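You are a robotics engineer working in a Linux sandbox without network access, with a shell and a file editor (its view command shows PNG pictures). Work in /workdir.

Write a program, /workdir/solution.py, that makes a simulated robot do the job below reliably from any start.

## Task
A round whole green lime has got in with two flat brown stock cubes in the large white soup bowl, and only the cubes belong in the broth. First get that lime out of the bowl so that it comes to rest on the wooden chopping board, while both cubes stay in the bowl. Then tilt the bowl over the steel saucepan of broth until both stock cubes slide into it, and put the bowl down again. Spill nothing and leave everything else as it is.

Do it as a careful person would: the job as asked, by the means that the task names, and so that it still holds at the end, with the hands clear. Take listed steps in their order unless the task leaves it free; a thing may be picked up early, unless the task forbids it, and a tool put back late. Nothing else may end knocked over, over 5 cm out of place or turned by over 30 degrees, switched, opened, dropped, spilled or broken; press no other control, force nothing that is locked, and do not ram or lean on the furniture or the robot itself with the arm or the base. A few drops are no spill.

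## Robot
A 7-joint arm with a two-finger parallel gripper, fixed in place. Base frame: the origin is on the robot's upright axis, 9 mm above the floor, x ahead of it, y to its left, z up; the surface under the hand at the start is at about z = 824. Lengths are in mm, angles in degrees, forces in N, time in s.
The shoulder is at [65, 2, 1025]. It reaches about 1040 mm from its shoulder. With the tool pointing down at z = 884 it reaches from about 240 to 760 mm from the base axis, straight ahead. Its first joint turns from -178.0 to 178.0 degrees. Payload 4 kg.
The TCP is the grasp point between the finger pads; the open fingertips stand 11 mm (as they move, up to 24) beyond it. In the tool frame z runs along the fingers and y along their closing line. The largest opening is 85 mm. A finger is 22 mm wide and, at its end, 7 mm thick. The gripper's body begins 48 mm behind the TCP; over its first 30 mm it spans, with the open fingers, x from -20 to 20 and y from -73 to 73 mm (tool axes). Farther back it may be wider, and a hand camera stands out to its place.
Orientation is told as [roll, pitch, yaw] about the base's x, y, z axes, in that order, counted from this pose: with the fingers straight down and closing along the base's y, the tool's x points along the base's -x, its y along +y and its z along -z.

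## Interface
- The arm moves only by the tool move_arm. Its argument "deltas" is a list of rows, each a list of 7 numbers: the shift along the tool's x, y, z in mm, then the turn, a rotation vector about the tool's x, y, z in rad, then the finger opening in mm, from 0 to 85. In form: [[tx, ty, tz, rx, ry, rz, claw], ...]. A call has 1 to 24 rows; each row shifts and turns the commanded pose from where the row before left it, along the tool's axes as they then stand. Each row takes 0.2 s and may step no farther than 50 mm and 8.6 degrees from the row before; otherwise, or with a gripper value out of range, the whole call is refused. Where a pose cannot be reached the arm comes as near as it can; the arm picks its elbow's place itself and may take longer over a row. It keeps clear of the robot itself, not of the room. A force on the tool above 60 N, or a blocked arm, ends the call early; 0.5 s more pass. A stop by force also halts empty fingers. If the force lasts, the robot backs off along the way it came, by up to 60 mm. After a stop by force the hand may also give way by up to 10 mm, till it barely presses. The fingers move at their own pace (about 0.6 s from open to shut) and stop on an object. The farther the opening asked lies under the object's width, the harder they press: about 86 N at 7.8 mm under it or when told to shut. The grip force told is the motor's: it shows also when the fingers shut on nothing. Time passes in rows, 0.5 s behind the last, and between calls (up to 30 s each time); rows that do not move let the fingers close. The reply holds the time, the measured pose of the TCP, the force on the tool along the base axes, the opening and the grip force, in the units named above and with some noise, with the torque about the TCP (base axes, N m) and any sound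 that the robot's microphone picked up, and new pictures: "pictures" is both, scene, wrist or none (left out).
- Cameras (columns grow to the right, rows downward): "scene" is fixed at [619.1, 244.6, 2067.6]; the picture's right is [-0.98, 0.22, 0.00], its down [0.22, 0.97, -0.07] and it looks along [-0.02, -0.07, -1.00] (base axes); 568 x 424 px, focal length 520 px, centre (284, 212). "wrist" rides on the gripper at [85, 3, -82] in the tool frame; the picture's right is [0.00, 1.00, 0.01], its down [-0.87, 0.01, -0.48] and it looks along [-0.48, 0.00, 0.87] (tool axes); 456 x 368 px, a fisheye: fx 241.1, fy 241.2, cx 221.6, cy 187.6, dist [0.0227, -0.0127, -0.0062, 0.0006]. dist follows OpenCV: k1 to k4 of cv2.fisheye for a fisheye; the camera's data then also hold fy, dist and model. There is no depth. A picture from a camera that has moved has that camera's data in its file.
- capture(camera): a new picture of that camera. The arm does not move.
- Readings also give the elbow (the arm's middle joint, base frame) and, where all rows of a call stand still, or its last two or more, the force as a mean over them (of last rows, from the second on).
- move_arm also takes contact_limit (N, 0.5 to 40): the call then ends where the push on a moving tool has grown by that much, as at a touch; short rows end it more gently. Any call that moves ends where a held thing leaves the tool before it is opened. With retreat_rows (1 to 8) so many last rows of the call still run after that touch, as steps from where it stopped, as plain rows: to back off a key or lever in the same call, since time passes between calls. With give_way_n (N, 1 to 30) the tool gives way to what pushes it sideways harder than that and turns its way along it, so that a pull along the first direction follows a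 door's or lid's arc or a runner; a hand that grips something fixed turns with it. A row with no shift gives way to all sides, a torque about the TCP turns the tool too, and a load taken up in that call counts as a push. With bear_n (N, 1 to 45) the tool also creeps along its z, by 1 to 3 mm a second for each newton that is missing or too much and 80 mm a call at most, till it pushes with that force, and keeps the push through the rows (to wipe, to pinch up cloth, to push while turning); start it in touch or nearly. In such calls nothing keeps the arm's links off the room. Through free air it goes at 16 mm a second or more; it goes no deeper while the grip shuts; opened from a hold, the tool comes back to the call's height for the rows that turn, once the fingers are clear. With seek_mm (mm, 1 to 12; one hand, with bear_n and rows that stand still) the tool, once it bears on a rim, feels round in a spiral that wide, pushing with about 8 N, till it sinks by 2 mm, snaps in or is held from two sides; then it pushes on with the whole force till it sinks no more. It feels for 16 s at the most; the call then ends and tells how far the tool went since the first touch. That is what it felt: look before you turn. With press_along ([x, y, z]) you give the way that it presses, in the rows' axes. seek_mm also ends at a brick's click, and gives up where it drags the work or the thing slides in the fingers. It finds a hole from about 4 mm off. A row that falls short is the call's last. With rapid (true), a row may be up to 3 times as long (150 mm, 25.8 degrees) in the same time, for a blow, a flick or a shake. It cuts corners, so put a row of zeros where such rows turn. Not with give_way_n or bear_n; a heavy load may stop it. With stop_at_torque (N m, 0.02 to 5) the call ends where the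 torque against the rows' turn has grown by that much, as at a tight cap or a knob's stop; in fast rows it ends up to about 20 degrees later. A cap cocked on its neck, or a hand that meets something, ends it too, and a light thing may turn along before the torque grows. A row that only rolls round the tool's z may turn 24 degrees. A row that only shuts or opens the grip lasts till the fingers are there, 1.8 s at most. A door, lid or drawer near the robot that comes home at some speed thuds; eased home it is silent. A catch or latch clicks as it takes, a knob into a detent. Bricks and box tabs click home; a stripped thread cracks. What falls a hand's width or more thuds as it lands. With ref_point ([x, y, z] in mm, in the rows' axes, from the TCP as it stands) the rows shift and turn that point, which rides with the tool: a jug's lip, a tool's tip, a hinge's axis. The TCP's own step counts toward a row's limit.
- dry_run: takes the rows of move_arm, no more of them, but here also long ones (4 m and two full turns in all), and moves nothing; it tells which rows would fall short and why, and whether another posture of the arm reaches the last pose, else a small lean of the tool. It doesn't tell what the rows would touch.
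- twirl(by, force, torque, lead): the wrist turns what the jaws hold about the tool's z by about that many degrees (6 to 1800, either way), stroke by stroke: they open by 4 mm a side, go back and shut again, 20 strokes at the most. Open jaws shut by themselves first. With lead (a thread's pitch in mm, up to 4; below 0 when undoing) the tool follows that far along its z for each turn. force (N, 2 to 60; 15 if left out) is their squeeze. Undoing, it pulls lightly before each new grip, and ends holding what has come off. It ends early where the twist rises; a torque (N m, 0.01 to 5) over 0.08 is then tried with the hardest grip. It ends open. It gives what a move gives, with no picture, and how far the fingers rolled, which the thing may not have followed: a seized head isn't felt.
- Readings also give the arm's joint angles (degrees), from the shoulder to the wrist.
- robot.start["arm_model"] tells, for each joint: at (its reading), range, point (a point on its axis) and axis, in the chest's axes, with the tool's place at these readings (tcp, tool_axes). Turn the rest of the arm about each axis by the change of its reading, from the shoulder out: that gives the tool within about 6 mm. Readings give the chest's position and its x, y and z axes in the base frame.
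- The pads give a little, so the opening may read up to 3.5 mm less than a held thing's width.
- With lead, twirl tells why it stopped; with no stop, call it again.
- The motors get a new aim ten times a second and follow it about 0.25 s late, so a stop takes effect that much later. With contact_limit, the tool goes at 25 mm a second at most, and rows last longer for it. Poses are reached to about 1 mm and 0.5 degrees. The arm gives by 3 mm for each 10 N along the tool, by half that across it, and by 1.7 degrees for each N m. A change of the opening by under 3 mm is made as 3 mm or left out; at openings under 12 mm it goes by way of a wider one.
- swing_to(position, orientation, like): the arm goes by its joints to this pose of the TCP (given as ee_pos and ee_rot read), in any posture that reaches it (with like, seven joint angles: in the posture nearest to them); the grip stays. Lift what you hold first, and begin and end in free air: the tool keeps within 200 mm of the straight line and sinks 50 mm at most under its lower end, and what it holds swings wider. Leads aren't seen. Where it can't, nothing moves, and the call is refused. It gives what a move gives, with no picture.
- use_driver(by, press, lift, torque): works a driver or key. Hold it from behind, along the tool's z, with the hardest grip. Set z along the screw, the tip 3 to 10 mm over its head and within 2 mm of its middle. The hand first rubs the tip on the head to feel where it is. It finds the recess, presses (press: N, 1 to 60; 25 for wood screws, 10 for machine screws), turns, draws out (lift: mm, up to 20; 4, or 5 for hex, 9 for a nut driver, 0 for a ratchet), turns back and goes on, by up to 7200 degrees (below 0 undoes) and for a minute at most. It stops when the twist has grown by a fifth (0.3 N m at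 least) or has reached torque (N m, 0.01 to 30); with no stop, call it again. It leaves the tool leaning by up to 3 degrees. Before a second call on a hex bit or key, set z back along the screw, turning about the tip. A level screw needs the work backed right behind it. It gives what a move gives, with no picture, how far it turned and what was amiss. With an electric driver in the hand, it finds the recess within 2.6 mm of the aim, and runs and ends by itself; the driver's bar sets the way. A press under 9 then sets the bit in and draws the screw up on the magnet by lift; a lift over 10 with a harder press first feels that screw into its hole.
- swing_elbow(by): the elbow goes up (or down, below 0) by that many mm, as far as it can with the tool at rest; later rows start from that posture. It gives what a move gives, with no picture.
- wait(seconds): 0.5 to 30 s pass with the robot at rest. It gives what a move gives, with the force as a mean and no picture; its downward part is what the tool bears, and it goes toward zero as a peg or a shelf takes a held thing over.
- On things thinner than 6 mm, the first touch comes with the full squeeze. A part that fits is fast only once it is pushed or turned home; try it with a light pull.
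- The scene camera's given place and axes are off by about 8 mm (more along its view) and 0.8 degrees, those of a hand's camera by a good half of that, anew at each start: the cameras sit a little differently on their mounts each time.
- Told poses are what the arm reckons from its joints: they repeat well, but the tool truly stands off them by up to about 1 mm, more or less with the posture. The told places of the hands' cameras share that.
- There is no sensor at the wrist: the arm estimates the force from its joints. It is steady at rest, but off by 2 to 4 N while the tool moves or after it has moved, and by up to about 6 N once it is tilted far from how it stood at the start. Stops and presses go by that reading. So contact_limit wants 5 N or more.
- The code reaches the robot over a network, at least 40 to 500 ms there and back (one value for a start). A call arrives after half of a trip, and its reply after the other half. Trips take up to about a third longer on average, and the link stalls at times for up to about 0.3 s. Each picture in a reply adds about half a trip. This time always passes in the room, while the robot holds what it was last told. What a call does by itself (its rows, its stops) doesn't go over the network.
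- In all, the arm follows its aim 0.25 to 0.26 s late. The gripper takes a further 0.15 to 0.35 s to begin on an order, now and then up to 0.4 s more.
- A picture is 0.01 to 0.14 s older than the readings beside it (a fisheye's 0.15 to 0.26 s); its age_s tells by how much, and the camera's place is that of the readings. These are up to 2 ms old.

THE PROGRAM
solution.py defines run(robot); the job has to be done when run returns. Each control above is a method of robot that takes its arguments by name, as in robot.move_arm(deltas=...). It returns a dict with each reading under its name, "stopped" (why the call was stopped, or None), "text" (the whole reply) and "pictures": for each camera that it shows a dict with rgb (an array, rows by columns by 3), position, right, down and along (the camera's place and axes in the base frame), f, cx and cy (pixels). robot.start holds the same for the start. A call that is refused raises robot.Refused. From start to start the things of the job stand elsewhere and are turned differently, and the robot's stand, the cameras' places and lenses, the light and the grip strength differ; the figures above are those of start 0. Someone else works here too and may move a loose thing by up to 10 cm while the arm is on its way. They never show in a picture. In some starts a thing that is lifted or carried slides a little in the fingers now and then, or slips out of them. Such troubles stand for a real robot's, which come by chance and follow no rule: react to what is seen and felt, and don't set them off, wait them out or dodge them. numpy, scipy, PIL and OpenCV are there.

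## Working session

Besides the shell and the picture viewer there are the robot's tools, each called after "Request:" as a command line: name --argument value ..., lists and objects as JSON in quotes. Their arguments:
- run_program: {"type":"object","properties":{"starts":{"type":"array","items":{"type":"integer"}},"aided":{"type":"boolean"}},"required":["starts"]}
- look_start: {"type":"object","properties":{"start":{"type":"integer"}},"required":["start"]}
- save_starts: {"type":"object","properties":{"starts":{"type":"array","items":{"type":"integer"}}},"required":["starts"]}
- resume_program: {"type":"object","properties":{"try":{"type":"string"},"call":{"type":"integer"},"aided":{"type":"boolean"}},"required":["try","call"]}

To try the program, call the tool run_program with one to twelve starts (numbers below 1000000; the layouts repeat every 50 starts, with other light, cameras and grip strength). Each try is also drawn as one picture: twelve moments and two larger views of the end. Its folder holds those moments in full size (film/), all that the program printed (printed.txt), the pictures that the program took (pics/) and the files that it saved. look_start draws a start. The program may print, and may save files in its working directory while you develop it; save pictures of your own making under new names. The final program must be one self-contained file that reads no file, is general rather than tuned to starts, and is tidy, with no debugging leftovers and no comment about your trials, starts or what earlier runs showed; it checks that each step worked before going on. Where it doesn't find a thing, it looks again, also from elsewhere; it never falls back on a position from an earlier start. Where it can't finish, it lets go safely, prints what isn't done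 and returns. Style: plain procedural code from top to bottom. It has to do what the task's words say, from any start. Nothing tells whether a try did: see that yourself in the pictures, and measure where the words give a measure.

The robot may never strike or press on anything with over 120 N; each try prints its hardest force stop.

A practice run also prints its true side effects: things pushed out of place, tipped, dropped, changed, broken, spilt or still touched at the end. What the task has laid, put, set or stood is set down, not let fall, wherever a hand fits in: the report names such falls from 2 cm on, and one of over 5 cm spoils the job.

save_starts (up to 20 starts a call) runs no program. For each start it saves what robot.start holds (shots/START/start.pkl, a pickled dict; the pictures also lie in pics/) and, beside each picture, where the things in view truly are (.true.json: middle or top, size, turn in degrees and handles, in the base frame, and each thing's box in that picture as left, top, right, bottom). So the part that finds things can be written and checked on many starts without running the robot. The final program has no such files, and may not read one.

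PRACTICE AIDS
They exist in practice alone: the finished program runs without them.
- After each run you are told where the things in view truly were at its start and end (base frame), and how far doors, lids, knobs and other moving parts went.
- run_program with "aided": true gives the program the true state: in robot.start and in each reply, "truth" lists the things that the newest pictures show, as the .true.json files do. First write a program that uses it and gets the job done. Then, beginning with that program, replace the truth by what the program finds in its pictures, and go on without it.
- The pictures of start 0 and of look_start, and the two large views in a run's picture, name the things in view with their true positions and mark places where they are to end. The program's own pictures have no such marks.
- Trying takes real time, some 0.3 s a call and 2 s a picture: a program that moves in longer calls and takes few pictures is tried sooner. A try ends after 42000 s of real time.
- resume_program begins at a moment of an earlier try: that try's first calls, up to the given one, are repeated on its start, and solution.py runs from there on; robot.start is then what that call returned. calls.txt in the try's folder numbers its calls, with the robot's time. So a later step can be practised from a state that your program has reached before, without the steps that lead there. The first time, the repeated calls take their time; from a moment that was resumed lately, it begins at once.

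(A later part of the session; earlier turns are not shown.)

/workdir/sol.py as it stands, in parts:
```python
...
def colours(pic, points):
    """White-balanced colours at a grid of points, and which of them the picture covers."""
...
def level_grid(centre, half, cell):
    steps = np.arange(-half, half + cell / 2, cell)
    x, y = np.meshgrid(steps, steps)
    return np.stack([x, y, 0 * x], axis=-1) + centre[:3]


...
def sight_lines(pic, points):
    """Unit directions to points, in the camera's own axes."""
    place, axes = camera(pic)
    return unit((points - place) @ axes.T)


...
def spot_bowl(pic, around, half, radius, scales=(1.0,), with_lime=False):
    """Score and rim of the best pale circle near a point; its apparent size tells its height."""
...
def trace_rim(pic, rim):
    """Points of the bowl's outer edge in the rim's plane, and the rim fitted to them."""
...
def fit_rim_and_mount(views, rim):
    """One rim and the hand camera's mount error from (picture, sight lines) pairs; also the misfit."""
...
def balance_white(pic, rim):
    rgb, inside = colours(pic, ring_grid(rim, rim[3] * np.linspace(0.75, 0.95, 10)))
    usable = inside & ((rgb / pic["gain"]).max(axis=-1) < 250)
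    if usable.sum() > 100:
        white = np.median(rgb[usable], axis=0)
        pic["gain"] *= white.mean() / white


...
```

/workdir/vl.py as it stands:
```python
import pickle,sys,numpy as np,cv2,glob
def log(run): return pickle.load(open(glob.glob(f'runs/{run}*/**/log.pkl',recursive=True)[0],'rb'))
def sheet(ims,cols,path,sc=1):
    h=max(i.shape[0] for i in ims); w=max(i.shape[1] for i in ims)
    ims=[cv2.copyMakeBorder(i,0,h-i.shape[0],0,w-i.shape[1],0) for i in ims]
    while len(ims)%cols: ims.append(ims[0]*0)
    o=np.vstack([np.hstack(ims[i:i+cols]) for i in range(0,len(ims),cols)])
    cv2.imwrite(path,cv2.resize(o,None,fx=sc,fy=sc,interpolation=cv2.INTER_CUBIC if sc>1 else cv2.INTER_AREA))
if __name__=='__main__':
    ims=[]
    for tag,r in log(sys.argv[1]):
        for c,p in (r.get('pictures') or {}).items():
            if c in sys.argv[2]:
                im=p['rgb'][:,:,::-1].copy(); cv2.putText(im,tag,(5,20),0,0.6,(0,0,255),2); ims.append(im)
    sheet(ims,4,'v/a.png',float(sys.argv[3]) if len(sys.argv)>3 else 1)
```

Request:
run_program --starts '[20,21,22,23,24,25,26,27,28,29,30,31]'

```text
start 20: the program ran to its end; ended at 157 s after 61 calls; force stops 0; side effects: none; picture: runs/038_start20/film.png
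truly, at the start (base frame, mm): lime middle [391.0, 171.0, 900.0], turned -86.0 degrees; chopping board top [670.0, 125.0, 888.0], turned -87.0 degrees; soup bowl middle [387.0, 193.0, 899.0], turned -84.0 degrees; saucepan middle [489.0, 497.0, 922.0], turned -175.0 degrees; stock cube middle [404.0, 200.0, 880.0], turned -87.0 degrees; stock cube middle [369.0, 195.0, 880.0], turned -83.0 degrees; spring onion middle [550.0, 192.0, 896.0], turned -87.0 degrees; spring onion leaf middle [617.0, 76.0, 892.0], turned to 0.0 degrees (shut -70.0, open 70.0); spring onion middle [590.0, 176.0, 896.0], turned -87.0 degrees; spring onion leaf middle [624.0, 83.0, 891.0], turned to 0.0 degrees (shut -70.0, open 70.0); spring onion leaf middle [643.0, 65.0, 896.0], turned to -0.1 degrees (shut -70.0, open 70.0); spring onion leaf middle [650.0, 71.0, 890.0], turned to -0.0 degrees (shut -70.0, open 70.0); spring onion leaf middle [660.0, 69.0, 897.0], turned to -0.0 degrees (shut -70.0, open 70.0); spring onion leaf middle [660.0, 96.0, 892.0], turned to 0.0 degrees (shut -70.0, open 70.0); lemongrass stalk middle [584.0, -128.0, 871.0], turned -19.0 degrees
truly, at the end (base frame, mm): lime middle [733.0, -11.0, 909.0], turned -83.0 degrees; chopping board top [670.0, 125.0, 888.0], turned -87.0 degrees; soup bowl middle [390.0, 191.0, 899.0], turned -82.0 degrees; saucepan middle [489.0, 497.0, 922.0], turned -175.0 degrees; spring onion leaf middle [660.0, 69.0, 897.0], turned to -0.0 degrees (shut -70.0, open 70.0); spring onion leaf middle [643.0, 65.0, 896.0], turned to -0.0 degrees (shut -70.0, open 70.0); spring onion leaf middle [650.0, 71.0, 890.0], turned to -0.0 degrees (shut -70.0, open 70.0); lime half middle [776.0, 135.0, 929.0], turned -88.0 degrees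; garlic clove middle [795.0, -162.0, 881.0], turned -64.0 degrees; garlic clove middle [746.0, -185.0, 880.0], turned -119.0 degrees; spring onion leaf middle [660.0, 96.0, 892.0], turned to -0.0 degrees (shut -70.0, open 70.0); spring onion leaf middle [617.0, 76.0, 892.0], turned to 0.0 degrees (shut -70.0, open 70.0); spring onion leaf middle [624.0, 83.0, 891.0], turned to 0.0 degrees (shut -70.0, open 70.0); side plate middle [772.0, -185.0, 876.0], turned -84.0 degrees; garlic clove middle [786.0, -199.0, 880.0], turned 46.0 degrees; glass citrus juicer middle [770.0, 129.0, 912.0], turned 134.0 degrees
truly, parts that move: spring onion leaf turns from -70 (shut) to 70 (open) degrees: 0 at the start, 0 to 0 on the way, 0 at the end; spring onion leaf turns from -70 (shut) to 70 (open) degrees: 0 at the start, 0 to 0 on the way, 0 at the end; spring onion leaf turns from -70 (shut) to 70 (open) degrees: -0.1 at the start, -0.1 to -0 on the way, -0 at the end; spring onion leaf turns from -70 (shut) to 70 (open) degrees: -0 at the start, -0 to -0 on the way, -0 at the end; spring onion leaf turns from -70 (shut) to 70 (open) degrees: -0 at the start, -0 to -0 on the way, -0 at the end; spring onion leaf turns from -70 (shut) to 70 (open) degrees: 0 at the start, 0 to 0 on the way, -0 at the end; four zone key slides from 0 (shut) to 1 (open) mm: -0 at the start, -0 to -0 on the way, -0 at the end; three zone key slides from 0 (shut) to 1 (open) mm: -0 at the start, -0 to -0 on the way, -0 at the end

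start 21: the program ran to its end; ended at 164 s after 64 calls; force stops 0; side effects: none; picture: runs/038_start21/film.png
truly, at the start (base frame, mm): lime middle [408.0, 101.0, 909.0], turned -85.0 degrees; chopping board top [679.0, 66.0, 891.0], turned -82.0 degrees; soup bowl middle [405.0, 124.0, 903.0], turned -84.0 degrees; saucepan middle [541.0, 440.0, 926.0], turned -163.0 degrees; stock cube middle [422.0, 128.0, 883.0], turned -84.0 degrees; stock cube middle [388.0, 125.0, 883.0], turned -83.0 degrees; four zone key middle [288.0, 377.0, 875.0], slid to -0.0 (shut 0.0, open 1.0); three zone key middle [283.0, 420.0, 875.0], slid to -0.0 (shut 0.0, open 1.0); two zone key middle [279.0, 463.0, 875.0], slid to -0.0 (shut 0.0, open 1.0); one zone key middle [275.0, 506.0, 875.0], slid to -0.0 (shut 0.0, open 1.0); plus key middle [268.0, 572.0, 875.0], slid to -0.0 (shut 0.0, open 1.0); spring onion middle [554.0, 124.0, 899.0], turned -82.0 degrees
truly, at the end (base frame, mm): lime middle [619.0, -69.0, 915.0], turned -106.0 degrees; chopping board top [679.0, 66.0, 891.0], turned -82.0 degrees; soup bowl middle [406.0, 122.0, 903.0], turned -81.0 degrees; saucepan middle [541.0, 440.0, 926.0], turned -163.0 degrees; spring onion leaf middle [657.0, 4.0, 899.0], turned to -0.0 degrees (shut -70.0, open 70.0); spring onion leaf middle [673.0, 10.0, 901.0], turned to -0.0 degrees (shut -70.0, open 70.0); spring onion leaf middle [629.0, 13.0, 896.0], turned to 0.0 degrees (shut -70.0, open 70.0); spring onion leaf middle [663.0, 10.0, 894.0], turned to -0.0 degrees (shut -70.0, open 70.0); spring onion leaf middle [636.0, 21.0, 895.0], turned to 0.0 degrees (shut -70.0, open 70.0); lemongrass stalk middle [603.0, -200.0, 875.0],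 turned 13.0 degrees; spring onion leaf middle [671.0, 37.0, 895.0], turned to -0.0 degrees (shut -70.0, open 70.0); lemongrass stalk middle [596.0, -238.0, 875.0], turned 13.0 degrees; oak chopping board middle [679.0, 66.0, 881.0], turned -82.0 degrees; spring onion middle [595.0, 111.0, 899.0], turned -83.0 degrees; garlic clove middle [759.0, -258.0, 884.0], turned -119.0 degrees; small garnish bowl middle [623.0, -322.0, 888.0], turned -84.0 degrees
truly, parts that move: four zone key slides from 0 (shut) to 1 (open) mm: -0 at the start, -0 to -0 on the way, -0 at the end; three zone key slides from 0 (shut) to 1 (open) mm: -0 at the start, -0 to -0 on the way, -0 at the end; two zone key slides from 0 (shut) to 1 (open) mm: -0 at the start, -0 to -0 on the way, -0 at the end; one zone key slides from 0 (shut) to 1 (open) mm: -0 at the start, -0 to -0 on the way, -0 at the end; plus key slides from 0 (shut) to 1 (open) mm: -0 at the start, -0 to -0 on the way, -0 at the end; spring onion leaf turns from -70 (shut) to 70 (open) degrees: 0 at the start, 0 to 0 on the way, 0 at the end; spring onion leaf turns from -70 (shut) to 70 (open) degrees: 0 at the start, 0 to 0 on the way, 0 at the end; spring onion leaf turns from -70 (shut) to 70 (open) degrees: -0.1 at the start, -0.1 to -0 on the way, -0 at the end

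start 22: the program ran to its end; ended at 156 s after 64 calls; force stops 0; side effects: none; picture: runs/038_start22/film.png
truly, at the start (base frame, mm): lime middle [412.0, 128.0, 860.0], turned -93.0 degrees; chopping board top [684.0, 57.0, 844.0], turned -88.0 degrees; soup bowl middle [413.0, 149.0, 855.0], turned -93.0 degrees; saucepan middle [622.0, 493.0, 877.0], turned 108.0 degrees; stock cube middle [431.0, 152.0, 836.0], turned -94.0 degrees; stock cube middle [396.0, 154.0, 836.0], turned -89.0 degrees; pressed lime half middle [472.0, -289.0, 838.0], turned -23.0 degrees; lemongrass stalk middle [522.0, -227.0, 828.0], turned -16.0 degrees; lemongrass stalk middle [541.0, -186.0, 828.0], turned -9.0 degrees
truly, at the end (base frame, mm): lime middle [612.0, -81.0, 867.0], turned -91.0 degrees; chopping board top [684.0, 57.0, 844.0], turned -88.0 degrees; soup bowl middle [419.0, 146.0, 855.0], turned -82.0 degrees; saucepan middle [622.0, 493.0, 877.0], turned 108.0 degrees; spring onion leaf middle [657.0, -1.0, 852.0], turned to -0.0 degrees (shut -70.0, open 70.0); spring onion leaf middle [674.0, 3.0, 853.0], turned to -0.0 degrees (shut -70.0, open 70.0); spring onion leaf middle [631.0, 10.0, 848.0], turned to -0.0 degrees (shut -70.0, open 70.0); spring onion leaf middle [664.0, 4.0, 846.0], turned to -0.0 degrees (shut -70.0, open 70.0); spring onion leaf middle [639.0, 17.0, 847.0], turned to -0.0 degrees (shut -70.0, open 70.0); lemongrass stalk middle [541.0, -186.0, 828.0], turned -9.0 degrees; spring onion leaf middle [674.0, 29.0, 848.0], turned to -0.0 degrees (shut -70.0, open 70.0); garlic clove middle [698.0, -265.0, 836.0], turned -128.0 degrees; lemongrass stalk middle [522.0, -227.0, 828.0], turned -16.0 degrees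; garlic clove middle [748.0, -251.0, 836.0], turned -73.0 degrees; lime half middle [787.0, 64.0, 884.0], turned -89.0 degrees; oak chopping board middle [684.0, 57.0, 834.0], turned -88.0 degrees
truly, parts that move: spring onion leaf turns from -70 (shut) to 70 (open) degrees: -0 at the start, -0 to -0 on the way, -0 at the end; spring onion leaf turns from -70 (shut) to 70 (open) degrees: -0 at the start, -0 to -0 on the way, -0 at the end; spring onion leaf turns from -70 (shut) to 70 (open) degrees: -0 at the start, -0 to -0 on the way, -0 at the end; spring onion leaf turns from -70 (shut) to 70 (open) degrees: -0 at the start, -0 to -0 on the way, -0 at the end; spring onion leaf turns from -70 (shut) to 70 (open) degrees: -0 at the start, -0 to -0 on the way, -0 at the end; spring onion leaf turns from -70 (shut) to 70 (open) degrees: -0 at the start, -0 to -0 on the way, -0 at the end; four zone key slides from 0 (shut) to 1 (open) mm: -0 at the start, -0 to -0 on the way, -0 at the end; top utensil unit drawer slides from 0 (shut) to 440 (open) mm: 0 at the start, 0 to 0 on the way, 0 at the end

start 23: the program ran to its end; ended at 168 s after 67 calls; force stops 0; side effects: none; picture: runs/038_start23/film.png
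truly, at the start (base frame, mm): lime middle [395.0, 68.0, 873.0], turned -90.0 degrees; chopping board top [657.0, 0.0, 857.0], turned -86.0 degrees; soup bowl middle [395.0, 92.0, 868.0], turned -90.0 degrees; saucepan middle [517.0, 407.0, 890.0], turned -179.0 degrees; stock cube middle [411.0, 92.0, 849.0], turned -90.0 degrees; stock cube middle [379.0, 92.0, 849.0], turned -89.0 degrees; pressed lime half middle [475.0, -347.0, 851.0], turned -20.0 degrees; lemongrass stalk middle [540.0, -240.0, 841.0], turned -6.0 degrees
truly, at the end (base frame, mm): lime middle [731.0, -126.0, 878.0], turned -93.0 degrees; chopping board top [657.0, 0.0, 857.0], turned -86.0 degrees; soup bowl middle [397.0, 88.0, 868.0], turned -92.0 degrees; saucepan middle [517.0, 407.0, 890.0], turned -179.0 degrees; spring onion leaf middle [648.0, -55.0, 866.0], turned to 0.0 degrees (shut -70.0, open 70.0); spring onion leaf middle [632.0, -60.0, 865.0], turned to 0.0 degrees (shut -70.0, open 70.0); lime half middle [760.0, 10.0, 898.0], turned -87.0 degrees; spring onion leaf middle [638.0, -54.0, 859.0], turned to 0.0 degrees (shut -70.0, open 70.0); spring onion leaf middle [648.0, -29.0, 861.0], turned to 0.0 degrees (shut -70.0, open 70.0); spring onion leaf middle [605.0, -49.0, 861.0], turned to 0.0 degrees (shut -70.0, open 70.0); spring onion leaf middle [613.0, -42.0, 860.0], turned to 0.0 degrees (shut -70.0, open 70.0); garlic clove middle [752.0, -295.0, 850.0], turned -70.0 degrees; glass citrus juicer middle [755.0, 4.0, 881.0], turned 135.0 degrees; garlic clove middle [702.0, -312.0, 849.0], turned -125.0 degrees; side plate middle [727.0, -315.0, 846.0], turned -90.0 degrees; oak chopping board middle [657.0, 0.0, 847.0], turned -86.0 degrees
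truly, parts that move: spring onion leaf turns from -70 (shut) to 70 (open) degrees: 0 at the start, 0 to 0 on the way, 0 at the end; spring onion leaf turns from -70 (shut) to 70 (open) degrees: 0 at the start, 0 to 0 on the way, 0 at the end; spring onion leaf turns from -70 (shut) to 70 (open) degrees: -0 at the start, -0 to -0 on the way, 0 at the end; spring onion leaf turns from -70 (shut) to 70 (open) degrees: 0 at the start, 0 to 0 on the way, 0 at the end; spring onion leaf turns from -70 (shut) to 70 (open) degrees: -0 at the start, -0 to -0 on the way, 0 at the end; spring onion leaf turns from -70 (shut) to 70 (open) degrees: -0 at the start, -0 to -0 on the way, 0 at the end; four zone key slides from 0 (shut) to 1 (open) mm: -0 at the start, -0 to -0 on the way, -0 at the end; top utensil unit drawer slides from 0 (shut) to 444 (open) mm: 0 at the start, 0 to 0 on the way, 0 at the end

start 24: the program ran to its end; ended at 156 s after 61 calls; force stops 0; side effects: none; picture: runs/038_start24/film.png
truly, at the start (base frame, mm): lime middle [382.0, 141.0, 879.0], turned -88.0 degrees; chopping board top [645.0, 93.0, 861.0], turned -87.0 degrees; soup bowl middle [381.0, 164.0, 872.0], turned -88.0 degrees; saucepan middle [649.0, 555.0, 895.0], turned 73.0 degrees; stock cube middle [397.0, 165.0, 854.0], turned -88.0 degrees; stock cube middle [365.0, 164.0, 854.0], turned -86.0 degrees; lemongrass stalk middle [536.0, -142.0, 845.0], turned -4.0 degrees; lemongrass stalk middle [503.0, -198.0, 845.0], turned -14.0 degrees
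truly, at the end (base frame, mm): lime middle [721.0, -32.0, 884.0], turned -86.0 degrees; chopping board top [645.0, 93.0, 861.0], turned -87.0 degrees; soup bowl middle [385.0, 164.0, 872.0], turned -78.0 degrees; saucepan middle [649.0, 555.0, 895.0], turned 73.0 degrees; spring onion leaf middle [635.0, 39.0, 870.0], turned to 0.0 degrees (shut -70.0, open 70.0); spring onion leaf middle [618.0, 35.0, 869.0], turned to 0.0 degrees (shut -70.0, open 70.0); spring onion leaf middle [625.0, 41.0, 864.0], turned to 0.0 degrees (shut -70.0, open 70.0); lime half middle [748.0, 102.0, 902.0], turned -88.0 degrees; spring onion leaf middle [635.0, 65.0, 865.0], turned to 0.0 degrees (shut -70.0, open 70.0); spring onion leaf middle [592.0, 46.0, 865.0], turned to -0.0 degrees (shut -70.0, open 70.0); spring onion leaf middle [600.0, 53.0, 864.0], turned to -0.0 degrees (shut -70.0, open 70.0); glass citrus juicer middle [742.0, 96.0, 885.0], turned 134.0 degrees; garlic clove middle [752.0, -207.0, 854.0], turned -68.0 degrees; garlic clove middle [703.0, -226.0, 853.0], turned -123.0 degrees; oak chopping board middle [645.0, 93.0, 851.0], turned -87.0 degrees; lemongrass stalk middle [536.0, -142.0, 845.0], turned -4.0 degrees
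truly, parts that move: spring onion leaf turns from -70 (shut) to 70 (open) degrees: -0 at the start, -0 to -0 on the way, -0 at the end; spring onion leaf turns from -70 (shut) to 70 (open) degrees: -0 at the start, -0 to -0 on the way, -0 at the end; spring onion leaf turns from -70 (shut) to 70 (open) degrees: -0 at the start, -0 to -0 on the way, 0 at the end; spring onion leaf turns from -70 (shut) to 70 (open) degrees: 0 at the start, 0 to 0 on the way, 0 at the end; spring onion leaf turns from -70 (shut) to 70 (open) degrees: 0 at the start, 0 to 0 on the way, 0 at the end; spring onion leaf turns from -70 (shut) to 70 (open) degrees: 0 at the start, 0 to 0 on the way, 0 at the end; four zone key slides from 0 (shut) to 1 (open) mm: -0 at the start, -0 to -0 on the way, -0 at the end; top utensil unit drawer slides from 0 (shut) to 442 (open) mm: 0 at the start, 0 to 0 on the way, 0 at the end

start 25: the program ran to its end; ended at 192 s after 75 calls; force stops 0; side effects: none; picture: runs/038_start25/film.png
truly, at the start (base frame, mm): lime middle [323.0, 184.0, 907.0], turned -82.0 degrees; chopping board top [620.0, 154.0, 891.0], turned -76.0 degrees; soup bowl middle [321.0, 207.0, 903.0], turned -84.0 degrees; saucepan middle [514.0, 643.0, 926.0], turned 93.0 degrees; stock cube middle [337.0, 212.0, 883.0], turned -84.0 degrees; stock cube middle [303.0, 207.0, 883.0], turned -84.0 degrees; spring onion middle [488.0, 199.0, 899.0], turned -76.0 degrees; teaspoon middle [529.0, 302.0, 898.0], turned 4.0 degrees; spring onion middle [530.0, 190.0, 899.0], turned -77.0 degrees; four zone key middle [198.0, 463.0, 874.0], slid to -0.0 (shut 0.0, open 1.0); ginger piece middle [590.0, 240.0, 903.0], turned -76.0 degrees; three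 zone key middle [193.0, 507.0, 874.0], slid to -0.0 (shut 0.0, open 1.0)
truly, at the end (base frame, mm): lime middle [719.0, 32.0, 914.0], turned -84.0 degrees; chopping board top [620.0, 154.0, 891.0], turned -76.0 degrees; soup bowl middle [325.0, 206.0, 903.0], turned -73.0 degrees; saucepan middle [514.0, 643.0, 926.0], turned 93.0 degrees; spring onion leaf middle [620.0, 97.0, 901.0], turned to -0.0 degrees (shut -70.0, open 70.0); lime half middle [724.0, 183.0, 934.0], turned -77.0 degrees; spring onion leaf middle [604.0, 89.0, 899.0], turned to -0.0 degrees (shut -70.0, open 70.0); spring onion leaf middle [610.0, 96.0, 894.0], turned to -0.0 degrees (shut -70.0, open 70.0); spring onion leaf middle [615.0, 123.0, 895.0], turned to -0.0 degrees (shut -70.0, open 70.0); garlic clove middle [736.0, -152.0, 884.0], turned -64.0 degrees; spring onion leaf middle [575.0, 95.0, 895.0], turned to 0.0 degrees (shut -70.0, open 70.0); spring onion leaf middle [582.0, 104.0, 894.0], turned to 0.0 degrees (shut -70.0, open 70.0); glass citrus juicer middle [719.0, 176.0, 916.0], turned 145.0 degrees; garlic clove middle [686.0, -176.0, 883.0], turned -119.0 degrees; side plate middle [713.0, -175.0, 879.0], turned -84.0 degrees; garlic clove middle [727.0, -190.0, 884.0], turned 46.0 degrees
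truly, parts that move: four zone key slides from 0 (shut) to 1 (open) mm: -0 at the start, -0 to -0 on the way, -0 at the end; three zone key slides from 0 (shut) to 1 (open) mm: -0 at the start, -0 to -0 on the way, -0 at the end; spring onion leaf turns from -70 (shut) to 70 (open) degrees: 0 at the start, 0 to 0 on the way, 0 at the end; spring onion leaf turns from -70 (shut) to 70 (open) degrees: 0 at the start, 0 to 0 on the way, 0 at the end; spring onion leaf turns from -70 (shut) to 70 (open) degrees: -0 at the start, -0 to -0 on the way, -0 at the end; top utensil unit drawer slides from 0 (shut) to 463 (open) mm: 0 at the start, 0 to 0 on the way, 0 at the end; spring onion leaf turns from -70 (shut) to 70 (open) degrees: 0 at the start, 0 to 0 on the way, -0 at the end; spring onion leaf turns from -70 (shut) to 70 (open) degrees: -0 at the start, -0 to -0 on the way, -0 at the end

start 26: the program ran to its end; ended at 168 s after 62 calls; force stops 0; side effects: none; picture: runs/038_start26/film.png
truly, at the start (base frame, mm): lime middle [375.0, 109.0, 899.0], turned -88.0 degrees; chopping board top [656.0, 22.0, 881.0], turned -79.0 degrees; soup bowl middle [375.0, 109.0, 892.0], turned -88.0 degrees; saucepan middle [616.0, 537.0, 915.0], turned 79.0 degrees; stock cube middle [359.0, 108.0, 873.0], turned -88.0 degrees; spring onion middle [528.0, 71.0, 888.0], turned -79.0 degrees; spring onion middle [570.0, 60.0, 889.0], turned -79.0 degrees; teaspoon middle [573.0, 170.0, 887.0], turned 2.0 degrees; ginger piece middle [630.0, 107.0, 891.0], turned -79.0 degrees; spring onion leaf middle [610.0, -35.0, 885.0], turned to 0.0 degrees (shut -70.0, open 70.0); spring onion leaf middle [617.0, -27.0, 884.0], turned to 0.0 degrees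 (shut -70.0, open 70.0); spring onion leaf middle [638.0, -42.0, 889.0], turned to -0.1 degrees (shut -70.0, open 70.0); spring onion leaf middle [650.0, -8.0, 885.0], turned to 0.0 degrees (shut -70.0, open 70.0)
truly, at the end (base frame, mm): lime middle [603.0, -141.0, 902.0], turned -98.0 degrees; chopping board top [656.0, 22.0, 881.0], turned -79.0 degrees; soup bowl middle [378.0, 107.0, 892.0], turned -85.0 degrees; saucepan middle [616.0, 537.0, 915.0], turned 79.0 degrees; lemongrass stalk middle [533.0, -227.0, 864.0], turned -4.0 degrees; spring onion leaf middle [638.0, -42.0, 889.0], turned to -0.0 degrees (shut -70.0, open 70.0); spring onion leaf middle [610.0, -35.0, 885.0], turned to 0.0 degrees (shut -70.0, open 70.0); spring onion leaf middle [654.0, -35.0, 890.0], turned to -0.0 degrees (shut -70.0, open 70.0); lemongrass stalk middle [523.0, -257.0, 864.0], turned -5.0 degrees; spring onion leaf middle [644.0, -35.0, 883.0], turned to -0.0 degrees (shut -70.0, open 70.0); spring onion leaf middle [617.0, -27.0, 884.0], turned to 0.0 degrees (shut -70.0, open 70.0); garlic clove middle [701.0, -296.0, 873.0], turned -123.0 degrees; spring onion leaf middle [650.0, -8.0, 885.0], turned to -0.0 degrees (shut -70.0, open 70.0); small garnish bowl middle [561.0, -351.0, 877.0], turned -88.0 degrees; garlic clove middle [752.0, -277.0, 874.0], turned -68.0 degrees; side plate middle [727.0, -298.0, 869.0], turned -88.0 degrees
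truly, parts that move: spring onion leaf turns from -70 (shut) to 70 (open) degrees: 0 at the start, 0 to 0 on the way, 0 at the end; spring onion leaf turns from -70 (shut) to 70 (open) degrees: 0 at the start, 0 to 0 on the way, 0 at the end; spring onion leaf turns from -70 (shut) to 70 (open) degrees: -0.1 at the start, -0.1 to -0 on the way, -0 at the end; spring onion leaf turns from -70 (shut) to 70 (open) degrees: 0 at the start, 0 to 0 on the way, -0 at the end; spring onion leaf turns from -70 (shut) to 70 (open) degrees: -0 at the start, -0 to -0 on the way, -0 at the end; spring onion leaf turns from -70 (shut) to 70 (open) degrees: -0.1 at the start, -0.1 to -0 on the way, -0 at the end; four zone key slides from 0 (shut) to 1 (open) mm: -0 at the start, -0 to -0 on the way, -0 at the end; stock box lid turns from 0 (shut) to 150 (open) degrees: -0 at the start, -0 to -0 on the way, -0 at the end

start 27: the program ran to its end; ended at 178 s after 69 calls; force stops 0; side effects: none; picture: runs/038_start27/film.png
truly, at the start (base frame, mm): lime middle [359.0, 123.0, 910.0], turned -84.0 degrees; chopping board top [653.0, 64.0, 890.0], turned -78.0 degrees; soup bowl middle [359.0, 123.0, 902.0], turned -84.0 degrees; saucepan middle [502.0, 388.0, 925.0], turned -165.0 degrees; stock cube middle [375.0, 124.0, 883.0], turned -84.0 degrees; stock cube middle [343.0, 121.0, 883.0], turned -84.0 degrees; spring onion middle [525.0, 112.0, 898.0], turned -78.0 degrees; spring onion middle [566.0, 102.0, 898.0], turned -79.0 degrees; spring onion leaf middle [607.0, 7.0, 895.0], turned to 0.0 degrees (shut -70.0, open 70.0); spring onion leaf middle [613.0, 15.0, 894.0], turned to 0.0 degrees (shut -70.0, open 70.0); spring onion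 leaf middle [635.0, 0.0, 898.0], turned to -0.0 degrees (shut -70.0, open 70.0); spring onion leaf middle [640.0, 7.0, 893.0], turned to -0.0 degrees (shut -70.0, open 70.0); spring onion leaf middle [651.0, 7.0, 900.0], turned to -0.0 degrees (shut -70.0, open 70.0); lemongrass stalk middle [542.0, -199.0, 874.0], turned 0.0 degrees; spring onion leaf middle [646.0, 33.0, 894.0], turned to 0.0 degrees (shut -70.0, open 70.0)
truly, at the end (base frame, mm): lime middle [599.0, -99.0, 913.0], turned -94.0 degrees; chopping board top [653.0, 64.0, 890.0], turned -78.0 degrees; soup bowl middle [365.0, 119.0, 902.0], turned -89.0 degrees; saucepan middle [502.0, 388.0, 925.0], turned -165.0 degrees; lemongrass stalk middle [542.0, -199.0, 874.0], turned 0.0 degrees; spring onion leaf middle [635.0, 0.0, 898.0], turned to -0.0 degrees (shut -70.0, open 70.0); spring onion leaf middle [651.0, 7.0, 900.0], turned to -0.0 degrees (shut -70.0, open 70.0); spring onion leaf middle [607.0, 7.0, 895.0], turned to 0.0 degrees (shut -70.0, open 70.0); spring onion leaf middle [640.0, 7.0, 893.0], turned to -0.0 degrees (shut -70.0, open 70.0); spring onion leaf middle [613.0, 15.0, 894.0], turned to 0.0 degrees (shut -70.0, open 70.0); lemongrass stalk middle [556.0, -258.0, 874.0], turned 3.0 degrees; garlic clove middle [714.0, -256.0, 883.0], turned -119.0 degrees; spring onion leaf middle [646.0, 33.0, 894.0], turned to -0.0 degrees (shut -70.0, open 70.0); small garnish bowl middle [578.0, -321.0, 887.0], turned -84.0 degrees; garlic clove middle [763.0, -234.0, 883.0], turned -64.0 degrees; side plate middle [740.0, -256.0, 879.0], turned -84.0 degrees
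truly, parts that move: spring onion leaf turns from -70 (shut) to 70 (open) degrees: 0 at the start, 0 to 0 on the way, 0 at the end; spring onion leaf turns from -70 (shut) to 70 (open) degrees: 0 at the start, 0 to 0 on the way, 0 at the end; spring onion leaf turns from -70 (shut) to 70 (open) degrees: -0 at the start, -0 to -0 on the way, -0 at the end; spring onion leaf turns from -70 (shut) to 70 (open) degrees: -0 at the start, -0 to -0 on the way, -0 at the end; spring onion leaf turns from -70 (shut) to 70 (open) degrees: -0 at the start, -0 to -0 on the way, -0 at the end; spring onion leaf turns from -70 (shut) to 70 (open) degrees: 0 at the start, 0 to 0 on the way, -0 at the end; four zone key slides from 0 (shut) to 1 (open) mm: -0 at the start, -0 to -0 on the way, -0 at the end; three zone key slides from 0 (shut) to 1 (open) mm: -0 at the start, -0 to -0 on the way, -0 at the end

start 28: the program ran to its end; ended at 164 s after 65 calls; force stops 0; side effects: none; picture: runs/038_start28/film.png
truly, at the start (base frame, mm): lime middle [358.0, 58.0, 893.0], turned -95.0 degrees; chopping board top [638.0, -26.0, 884.0], turned -91.0 degrees; soup bowl middle [358.0, 74.0, 895.0], turned -92.0 degrees; saucepan middle [524.0, 410.0, 918.0], turned 135.0 degrees; stock cube middle [371.0, 91.0, 876.0], turned -129.0 degrees; stock cube middle [344.0, 87.0, 876.0], turned -68.0 degrees; four zone key middle [274.0, 341.0, 867.0], slid to -0.0 (shut 0.0, open 1.0); three zone key middle [276.0, 385.0, 867.0], slid to -0.0 (shut 0.0, open 1.0); two zone key middle [277.0, 428.0, 867.0], slid to -0.0 (shut 0.0, open 1.0); one zone key middle [278.0, 471.0, 867.0], slid to -0.0 (shut 0.0, open 1.0); plus key middle [280.0, 537.0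, 867.0], slid to -0.0 (shut 0.0, open 1.0)
truly, at the end (base frame, mm): lime middle [700.0, -166.0, 905.0], turned -99.0 degrees; chopping board top [638.0, -26.0, 884.0], turned -91.0 degrees; soup bowl middle [364.0, 68.0, 895.0], turned -93.0 degrees; saucepan middle [524.0, 410.0, 918.0], turned 135.0 degrees; spring onion leaf middle [624.0, -81.0, 893.0], turned to -0.0 degrees (shut -70.0, open 70.0); lime half middle [745.0, -24.0, 926.0], turned -92.0 degrees; spring onion leaf middle [607.0, -85.0, 892.0], turned to -0.0 degrees (shut -70.0, open 70.0); spring onion leaf middle [614.0, -79.0, 887.0], turned to 0.0 degrees (shut -70.0, open 70.0); garlic clove middle [711.0, -336.0, 877.0], turned -72.0 degrees; spring onion leaf middle [626.0, -54.0, 888.0], turned to 0.0 degrees (shut -70.0, open 70.0); spring onion leaf middle [581.0, -71.0, 888.0], turned to 0.0 degrees (shut -70.0, open 70.0); garlic clove middle [659.0, -352.0, 876.0], turned -127.0 degrees; spring onion leaf middle [589.0, -65.0, 887.0], turned to 0.0 degrees (shut -70.0, open 70.0); glass citrus juicer middle [738.0, -30.0, 908.0], turned 130.0 degrees; side plate middle [685.0, -355.0, 872.0], turned -92.0 degrees; garlic clove middle [697.0, -371.0, 877.0], turned 38.0 degrees
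truly, parts that move: four zone key slides from 0 (shut) to 1 (open) mm: -0 at the start, -0 to -0 on the way, -0 at the end; three zone key slides from 0 (shut) to 1 (open) mm: -0 at the start, -0 to -0 on the way, -0 at the end; two zone key slides from 0 (shut) to 1 (open) mm: -0 at the start, -0 to -0 on the way, -0 at the end; one zone key slides from 0 (shut) to 1 (open) mm: -0 at the start, -0 to -0 on the way, -0 at the end; plus key slides from 0 (shut) to 1 (open) mm: -0 at the start, -0 to -0 on the way, -0 at the end; spring onion leaf turns from -70 (shut) to 70 (open) degrees: 0 at the start, 0 to 0 on the way, 0 at the end; spring onion leaf turns from -70 (shut) to 70 (open) degrees: 0 at the start, 0 to 0 on the way, 0 at the end; spring onion leaf turns from -70 (shut) to 70 (open) degrees: -0.1 at the start, -0.1 to -0 on the way, -0 at the end

start 29: the program ran to its end; ended at 181 s after 66 calls; force stops 0; side effects: none; picture: runs/038_start29/film.png
truly, at the start (base frame, mm): lime middle [382.0, 135.0, 883.0], turned -92.0 degrees; chopping board top [644.0, 69.0, 870.0], turned -87.0 degrees; soup bowl middle [381.0, 157.0, 882.0], turned -90.0 degrees; saucepan middle [551.0, 503.0, 904.0], turned 110.0 degrees; stock cube middle [399.0, 161.0, 862.0], turned -93.0 degrees; stock cube middle [363.0, 161.0, 862.0], turned -90.0 degrees; spring onion leaf middle [590.0, 20.0, 874.0], turned to 0.0 degrees (shut -70.0, open 70.0); spring onion middle [525.0, 135.0, 878.0], turned -87.0 degrees; spring onion leaf middle [598.0, 27.0, 873.0], turned to 0.0 degrees (shut -70.0, open 70.0); spring onion middle [564.0, 119.0, 878.0], turned -87.0 degrees; spring onion leaf middle [617.0, 8.0, 878.0], turned to -0.0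 degrees (shut -70.0, open 70.0); lemongrass stalk middle [538.0, -181.0, 854.0], turned 1.0 degrees; spring onion leaf middle [624.0, 14.0, 873.0], turned to -0.0 degrees (shut -70.0, open 70.0); spring onion leaf middle [634.0, 13.0, 880.0], turned to -0.0 degrees (shut -70.0, open 70.0)
truly, at the end (base frame, mm): lime middle [721.0, -63.0, 892.0], turned -89.0 degrees; chopping board top [644.0, 69.0, 870.0], turned -87.0 degrees; soup bowl middle [388.0, 155.0, 882.0], turned -88.0 degrees; saucepan middle [551.0, 503.0, 904.0], turned 110.0 degrees; lime half middle [749.0, 78.0, 912.0], turned -88.0 degrees; spring onion leaf middle [634.0, 13.0, 880.0], turned to -0.0 degrees (shut -70.0, open 70.0); spring onion leaf middle [617.0, 8.0, 878.0], turned to -0.0 degrees (shut -70.0, open 70.0); spring onion leaf middle [624.0, 14.0, 873.0], turned to 0.0 degrees (shut -70.0, open 70.0); spring onion leaf middle [633.0, 40.0, 874.0], turned to 0.0 degrees (shut -70.0, open 70.0); spring onion leaf middle [590.0, 20.0, 874.0], turned to 0.0 degrees (shut -70.0, open 70.0); spring onion leaf middle [598.0, 27.0, 873.0], turned to 0.0 degrees (shut -70.0, open 70.0); glass citrus juicer middle [743.0, 72.0, 894.0], turned 134.0 degrees; garlic clove middle [743.0, -239.0, 863.0], turned -70.0 degrees; garlic clove middle [692.0, -256.0, 862.0], turned -125.0 degrees; side plate middle [718.0, -259.0, 859.0], turned -90.0 degrees; oak chopping board middle [644.0, 69.0, 860.0], turned -87.0 degrees
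truly, parts that move: spring onion leaf turns from -70 (shut) to 70 (open) degrees: 0 at the start, 0 to 0 on the way, 0 at the end; spring onion leaf turns from -70 (shut) to 70 (open) degrees: 0 at the start, 0 to 0 on the way, 0 at the end; spring onion leaf turns from -70 (shut) to 70 (open) degrees: -0 at the start, -0 to -0 on the way, -0 at the end; spring onion leaf turns from -70 (shut) to 70 (open) degrees: -0 at the start, -0 to -0 on the way, 0 at the end; spring onion leaf turns from -70 (shut) to 70 (open) degrees: -0 at the start, -0 to -0 on the way, -0 at the end; spring onion leaf turns from -70 (shut) to 70 (open) degrees: 0 at the start, 0 to 0 on the way, 0 at the end; four zone key slides from 0 (shut) to 1 (open) mm: -0 at the start, -0 to -0 on the way, -0 at the end; top utensil unit drawer slides from 0 (shut) to 453 (open) mm: 0 at the start, 0 to 0 on the way, 0 at the end

start 30: the program ran to its end; ended at 155 s after 62 calls; force stops 0; side effects: none; picture: runs/038_start30/film.png
truly, at the start (base frame, mm): lime middle [386.0, 116.0, 912.0], turned -91.0 degrees; chopping board top [669.0, 15.0, 893.0], turned -86.0 degrees; soup bowl middle [386.0, 116.0, 905.0], turned -91.0 degrees; saucepan middle [634.0, 475.0, 928.0], turned 78.0 degrees; stock cube middle [402.0, 116.0, 885.0], turned -91.0 degrees; stock cube middle [370.0, 116.0, 885.0], turned -91.0 degrees; spring onion middle [548.0, 79.0, 901.0], turned -86.0 degrees; spring onion middle [588.0, 64.0, 901.0], turned -86.0 degrees; spring onion leaf middle [616.0, -36.0, 898.0], turned to 0.0 degrees (shut -70.0, open 70.0); spring onion leaf middle [624.0, -29.0, 897.0], turned to 0.0 degrees (shut -70.0, open 70.0); spring onion leaf middle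 [643.0, -47.0, 901.0], turned to -0.1 degrees (shut -70.0, open 70.0)
truly, at the end (base frame, mm): lime middle [597.0, -140.0, 915.0], turned -99.0 degrees; chopping board top [669.0, 15.0, 893.0], turned -86.0 degrees; soup bowl middle [388.0, 116.0, 905.0], turned -80.0 degrees; saucepan middle [634.0, 475.0, 928.0], turned 78.0 degrees; lemongrass stalk middle [530.0, -228.0, 877.0], turned -7.0 degrees; spring onion leaf middle [643.0, -47.0, 901.0], turned to -0.0 degrees (shut -70.0, open 70.0); spring onion leaf middle [616.0, -36.0, 898.0], turned to 0.0 degrees (shut -70.0, open 70.0); spring onion leaf middle [660.0, -42.0, 903.0], turned to -0.0 degrees (shut -70.0, open 70.0); spring onion leaf middle [624.0, -29.0, 897.0], turned to 0.0 degrees (shut -70.0, open 70.0); spring onion leaf middle [650.0, -41.0, 896.0], turned to -0.0 degrees (shut -70.0, open 70.0); lemongrass stalk middle [499.0, -263.0, 877.0], turned -6.0 degrees; spring onion leaf middle [659.0, -15.0, 897.0], turned to 0.0 degrees (shut -70.0, open 70.0); small garnish bowl middle [552.0, -354.0, 890.0], turned -91.0 degrees; garlic clove middle [695.0, -306.0, 886.0], turned -126.0 degrees; pressed lime half middle [461.0, -338.0, 887.0], turned -21.0 degrees; garlic clove middle [747.0, -289.0, 886.0], turned -71.0 degrees
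truly, parts that move: spring onion leaf turns from -70 (shut) to 70 (open) degrees: 0 at the start, 0 to 0 on the way, 0 at the end; spring onion leaf turns from -70 (shut) to 70 (open) degrees: 0 at the start, 0 to 0 on the way, 0 at the end; spring onion leaf turns from -70 (shut) to 70 (open) degrees: -0.1 at the start, -0.1 to -0 on the way, -0 at the end; spring onion leaf turns from -70 (shut) to 70 (open) degrees: 0 at the start, 0 to 0 on the way, 0 at the end; spring onion leaf turns from -70 (shut) to 70 (open) degrees: -0 at the start, -0 to -0 on the way, -0 at the end; spring onion leaf turns from -70 (shut) to 70 (open) degrees: -0 at the start, -0 to -0 on the way, -0 at the end; four zone key slides from 0 (shut) to 1 (open) mm: -0 at the start, -0 to -0 on the way, -0 at the end; top utensil unit drawer slides from 0 (shut) to 458 (open) mm: 0 at the start, 0 to 0 on the way, 0 at the end

start 31: the program ran to its end; ended at 118 s after 55 calls; force stops 0; side effects: none; picture: runs/038_start31/film.png
truly, at the start (base frame, mm): lime middle [403.0, 52.0, 878.0], turned -90.0 degrees; chopping board top [680.0, -12.0, 862.0], turned -81.0 degrees; soup bowl middle [404.0, 75.0, 874.0], turned -90.0 degrees; saucepan middle [587.0, 436.0, 896.0], turned 116.0 degrees; stock cube middle [420.0, 76.0, 855.0], turned -91.0 degrees; stock cube middle [387.0, 77.0, 855.0], turned -89.0 degrees; four zone key middle [315.0, 333.0, 846.0], slid to -0.0 (shut 0.0, open 1.0); three zone key middle [315.0, 375.0, 846.0], slid to -0.0 (shut 0.0, open 1.0); two zone key middle [315.0, 417.0, 846.0], slid to -0.0 (shut 0.0, open 1.0); teaspoon middle [604.0, 135.0, 869.0], turned 0.0 degrees; spring onion middle [557.0, 40.0, 870.0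], turned -81.0 degrees; one zone key middle [315.0, 460.0, 846.0], slid to -0.0 (shut 0.0, open 1.0); spring onion middle [597.0, 29.0, 870.0], turned -81.0 degrees
truly, at the end (base frame, mm): lime middle [628.0, -164.0, 885.0], turned -109.0 degrees; chopping board top [680.0, -12.0, 862.0], turned -81.0 degrees; soup bowl middle [404.0, 75.0, 874.0], turned -90.0 degrees; saucepan middle [587.0, 436.0, 896.0], turned 116.0 degrees; stock cube middle [418.0, 86.0, 855.0], turned -108.0 degrees; stock cube middle [389.0, 86.0, 855.0], turned -72.0 degrees; four zone key middle [315.0, 333.0, 846.0], slid to -0.0 (shut 0.0, open 1.0); spring onion middle [557.0, 40.0, 870.0], turned -81.0 degrees; three zone key middle [315.0, 375.0, 846.0], slid to -0.0 (shut 0.0, open 1.0); spring onion middle [597.0, 29.0, 870.0], turned -81.0 degrees; teaspoon middle [604.0, 135.0, 869.0], turned 0.0 degrees; two zone key middle [315.0, 417.0, 846.0], slid to -0.0 (shut 0.0, open 1.0); ginger piece middle [658.0, 72.0, 874.0], turned -81.0 degrees; one zone key middle [315.0, 460.0, 846.0], slid to -0.0 (shut 0.0, open 1.0); spring onion leaf middle [633.0, -66.0, 867.0], turned to 0.0 degrees (shut -70.0, open 70.0)
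truly, parts that move: four zone key slides from 0 (shut) to 1 (open) mm: -0 at the start, -0 to -0 on the way, -0 at the end; three zone key slides from 0 (shut) to 1 (open) mm: -0 at the start, -0 to -0 on the way, -0 at the end; two zone key slides from 0 (shut) to 1 (open) mm: -0 at the start, -0 to -0 on the way, -0 at the end; one zone key slides from 0 (shut) to 1 (open) mm: -0 at the start, -0 to -0 on the way, -0 at the end; spring onion leaf turns from -70 (shut) to 70 (open) degrees: 0 at the start, 0 to 0 on the way, 0 at the end; spring onion leaf turns from -70 (shut) to 70 (open) degrees: 0 at the start, 0 to 0 on the way, 0 at the end; spring onion leaf turns from -70 (shut) to 70 (open) degrees: -0.1 at the start, -0.1 to -0 on the way, -0 at the end; spring onion leaf turns from -70 (shut) to 70 (open) degrees: 0 at the start, 0 to 0 on the way, -0 at the end
Not done: the cubes are not both in the saucepan (there are still cubes in the bowl).
```

```bash
cd /workdir && tail -26 runs/038_start31/calls.txt | tr '\n' ';'; ls runs/038_start31/pics | tr '\n' ' '; cat runs/038_start31/pics/$(ls runs/038_start31/pics | grep json | tail -1)
```

```text
30 54.2 s move_arm;31 56.0 s move_arm;32 57.5 s move_arm;33 58.9 s move_arm;34 60.3 s move_arm;35 61.7 s move_arm;36 61.9 s capture;37 65.8 s move_arm;38 67.3 s move_arm;39 70.9 s move_arm;40 73.9 s move_arm;41 76.9 s move_arm;42 79.9 s move_arm;43 82.9 s move_arm;44 85.9 s move_arm;45 88.9 s move_arm;46 91.9 s move_arm;47 94.9 s move_arm;48 97.9 s move_arm;49 100.8 s move_arm;50 103.8 s move_arm;51 106.8 s move_arm;52 109.9 s move_arm;53 112.9 s move_arm;54 115.9 s move_arm;55 117.9 s move_arm;000_scene.json 000_scene.png 000_wrist.json 000_wrist.png 002_wrist.json 002_wrist.png 003_scene.json 003_scene.png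 004_wrist.json 004_wrist.png 005_wrist.json 005_wrist.png 006_wrist.json 006_wrist.png 008_wrist.json 008_wrist.png 009_wrist.json 009_wrist.png 010_wrist.json 010_wrist.png 012_wrist.json 012_wrist.png 013_wrist.json 013_wrist.png 015_wrist.json 015_wrist.png 036_wrist.json 036_wrist.png 042_wrist.json 042_wrist.png 044_wrist.json 044_wrist.png 045_scene.json 045_scene.png 046_wrist.json 046_wrist.png 047_wrist.json 047_wrist.png 049_wrist.json 049_wrist.png 050_wrist.json 050_wrist.png 052_wrist.json 052_wrist.png 053_wrist.json 053_wrist.png 055_wrist.json 055_wrist.png 056_wrist.json 056_wrist.png 058_wrist.json 058_wrist.png 059_wrist.json 059_wrist.png 061_wrist.json 061_wrist.png 062_wrist.json 062_wrist.png 064_wrist.json 064_wrist.png 065_wrist.json 065_wrist.png 067_wrist.json 067_wrist.png 068_wrist.json 068_wrist.png 070_wrist.json 070_wrist.png 071_wrist.json 071_wrist.png {"position": [330.4, 214.1, 1027.5], "right": [0.7753, -0.5159, 0.3644], "down": [-0.6292, -0.6816, 0.3737], "along": [0.0556, -0.519, -0.853], "f": 228.0, "cx": 227.7, "cy": 173.0, "fy": 228.1, "dist": [0.0026, 0.0079, -0.0027, 0.0006], "model": "fisheye", "age_s": 0.194}
```

View /workdir/runs/038_start31/film.png

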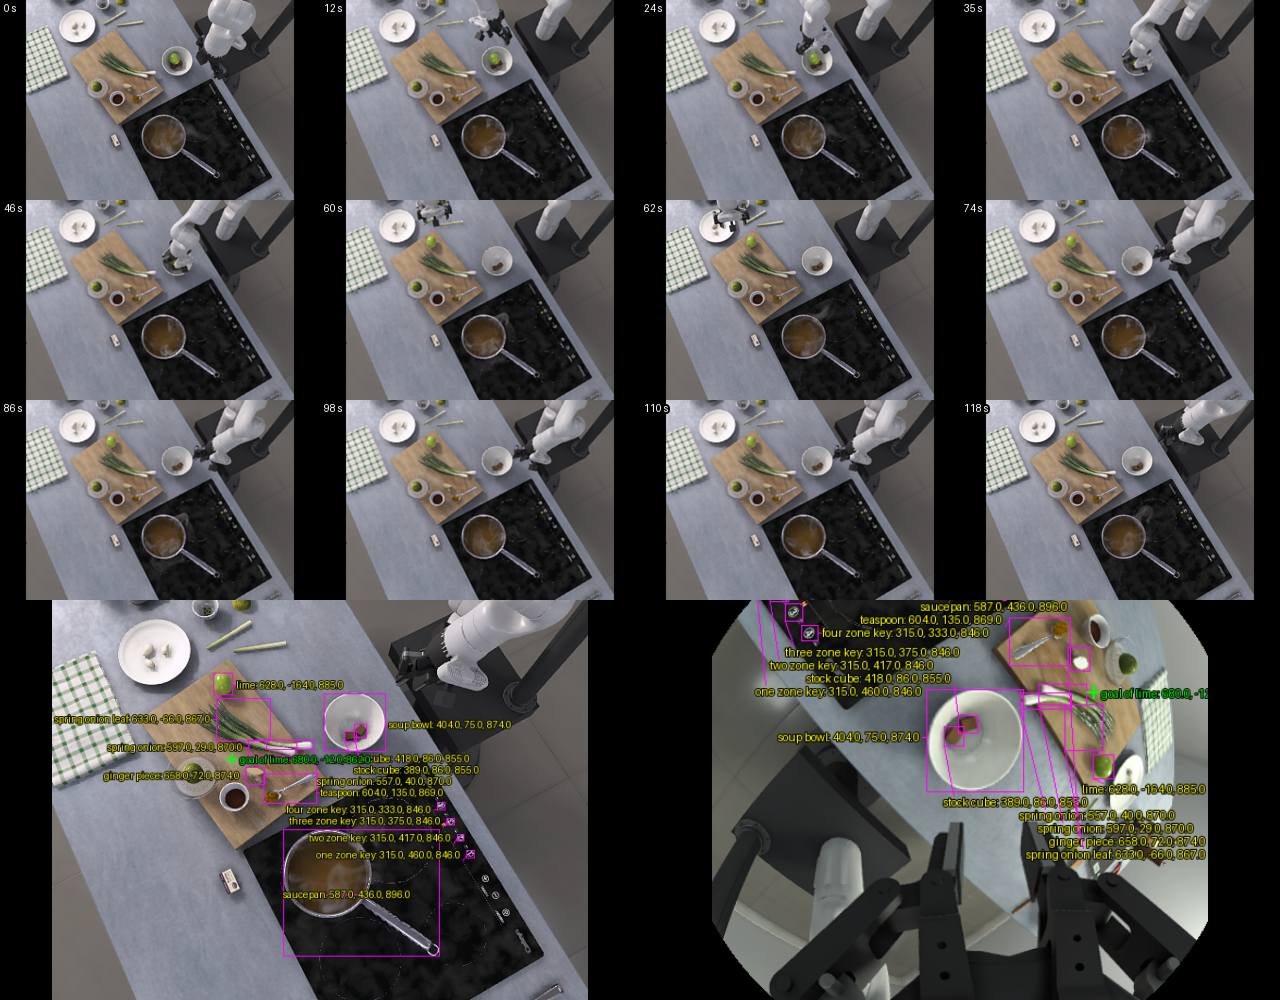

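```bash
cd /workdir && cat > ap.py <<'E'
import json,glob,numpy as np,cv2
import sol as S
from vl import sheet
np.set_printoptions(precision=2,suppress=True)
mount=np.zeros(6); gain=np.ones(3)
def load(n,d='038_start31'):
    p=json.load(open(f'runs/{d}/pics/{n:03d}_wrist.json')); p['rgb']=cv2.imread(f'runs/{d}/pics/{n:03d}_wrist.png')[...,::-1].copy()
    return dict(p,mount=mount,gain=gain)
rim=np.array([404,75,905,70.]); views=[]
for n in (4,6,8,9):
    pic=load(n); sc,seen=S.spot_bowl(pic,rim,220,rim[3],np.arange(0.85,1.16,0.025),with_lime=True); e,rim=S.trace_rim(pic,seen); views.append((pic,S.sight_lines(pic,e))); print(n,sc,rim,pic['position'])
bowl,mount[:],mis=S.fit_rim_and_mount(views,rim); print(bowl,mount,mis); S.balance_white(pic,bowl)
if __name__=='__main__':
  ims=[]
  for n in (49,50,53,56):
    pic=load(n); sc,seen=S.spot_bowl(pic,bowl,200,bowl[3]); print(n,sc,seen,S.spot_bowl(pic,bowl,76,bowl[3]))
    g=S.level_grid(bowl,200,1.0); im=S.colours(pic,g)[0].clip(0,255).astype(np.uint8)[...,::-1].copy()
    cv2.circle(im,(200,200),int(bowl[3]),(0,255,0),1); cv2.circle(im,tuple(int(v) for v in seen[:2]-bowl[:2]+200),int(bowl[3]),(0,0,255),1); ims.append(im)
  sheet(ims[:3],3,'v/a.png')
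E
python3 ap.py
```

```text
4 0.81692934 [407.36  76.44 905.    69.56] [386.9, 146.6, 1251.3]
6 0.8174869 [407.07  72.4  905.    68.42] [464.0, 41.2, 1107.9]
8 0.7752848 [407.98  77.97 909.08  66.78] [401.1, 104.9, 1072.1]
9 0.767306 [402.97  78.06 913.01  65.36] [342.0, 100.8, 1070.2]
[405.22  76.58 898.44  70.85] [-3.57 -0.23  1.38 -0.   -0.    0.  ] 0.3021222164209064
49 0.7702826 [405.22  74.58 898.44  70.85] (np.float32(0.7717024), array([405.22,  74.58, 898.44,  70.85]))
50 0.3150555 [495.22 -21.42 898.44  70.85] (np.float32(0.19748294), array([409.22,  80.58, 898.44,  70.85]))
53 0.31380445 [459.22 -51.42 898.44  70.85] (np.float32(0.21591376), array([411.22,  78.58, 898.44,  70.85]))
56 0.30975756 [495.22 -21.42 898.44  70.85] (np.float32(0.21428773), array([409.22,  80.58, 898.44,  70.85]))
```

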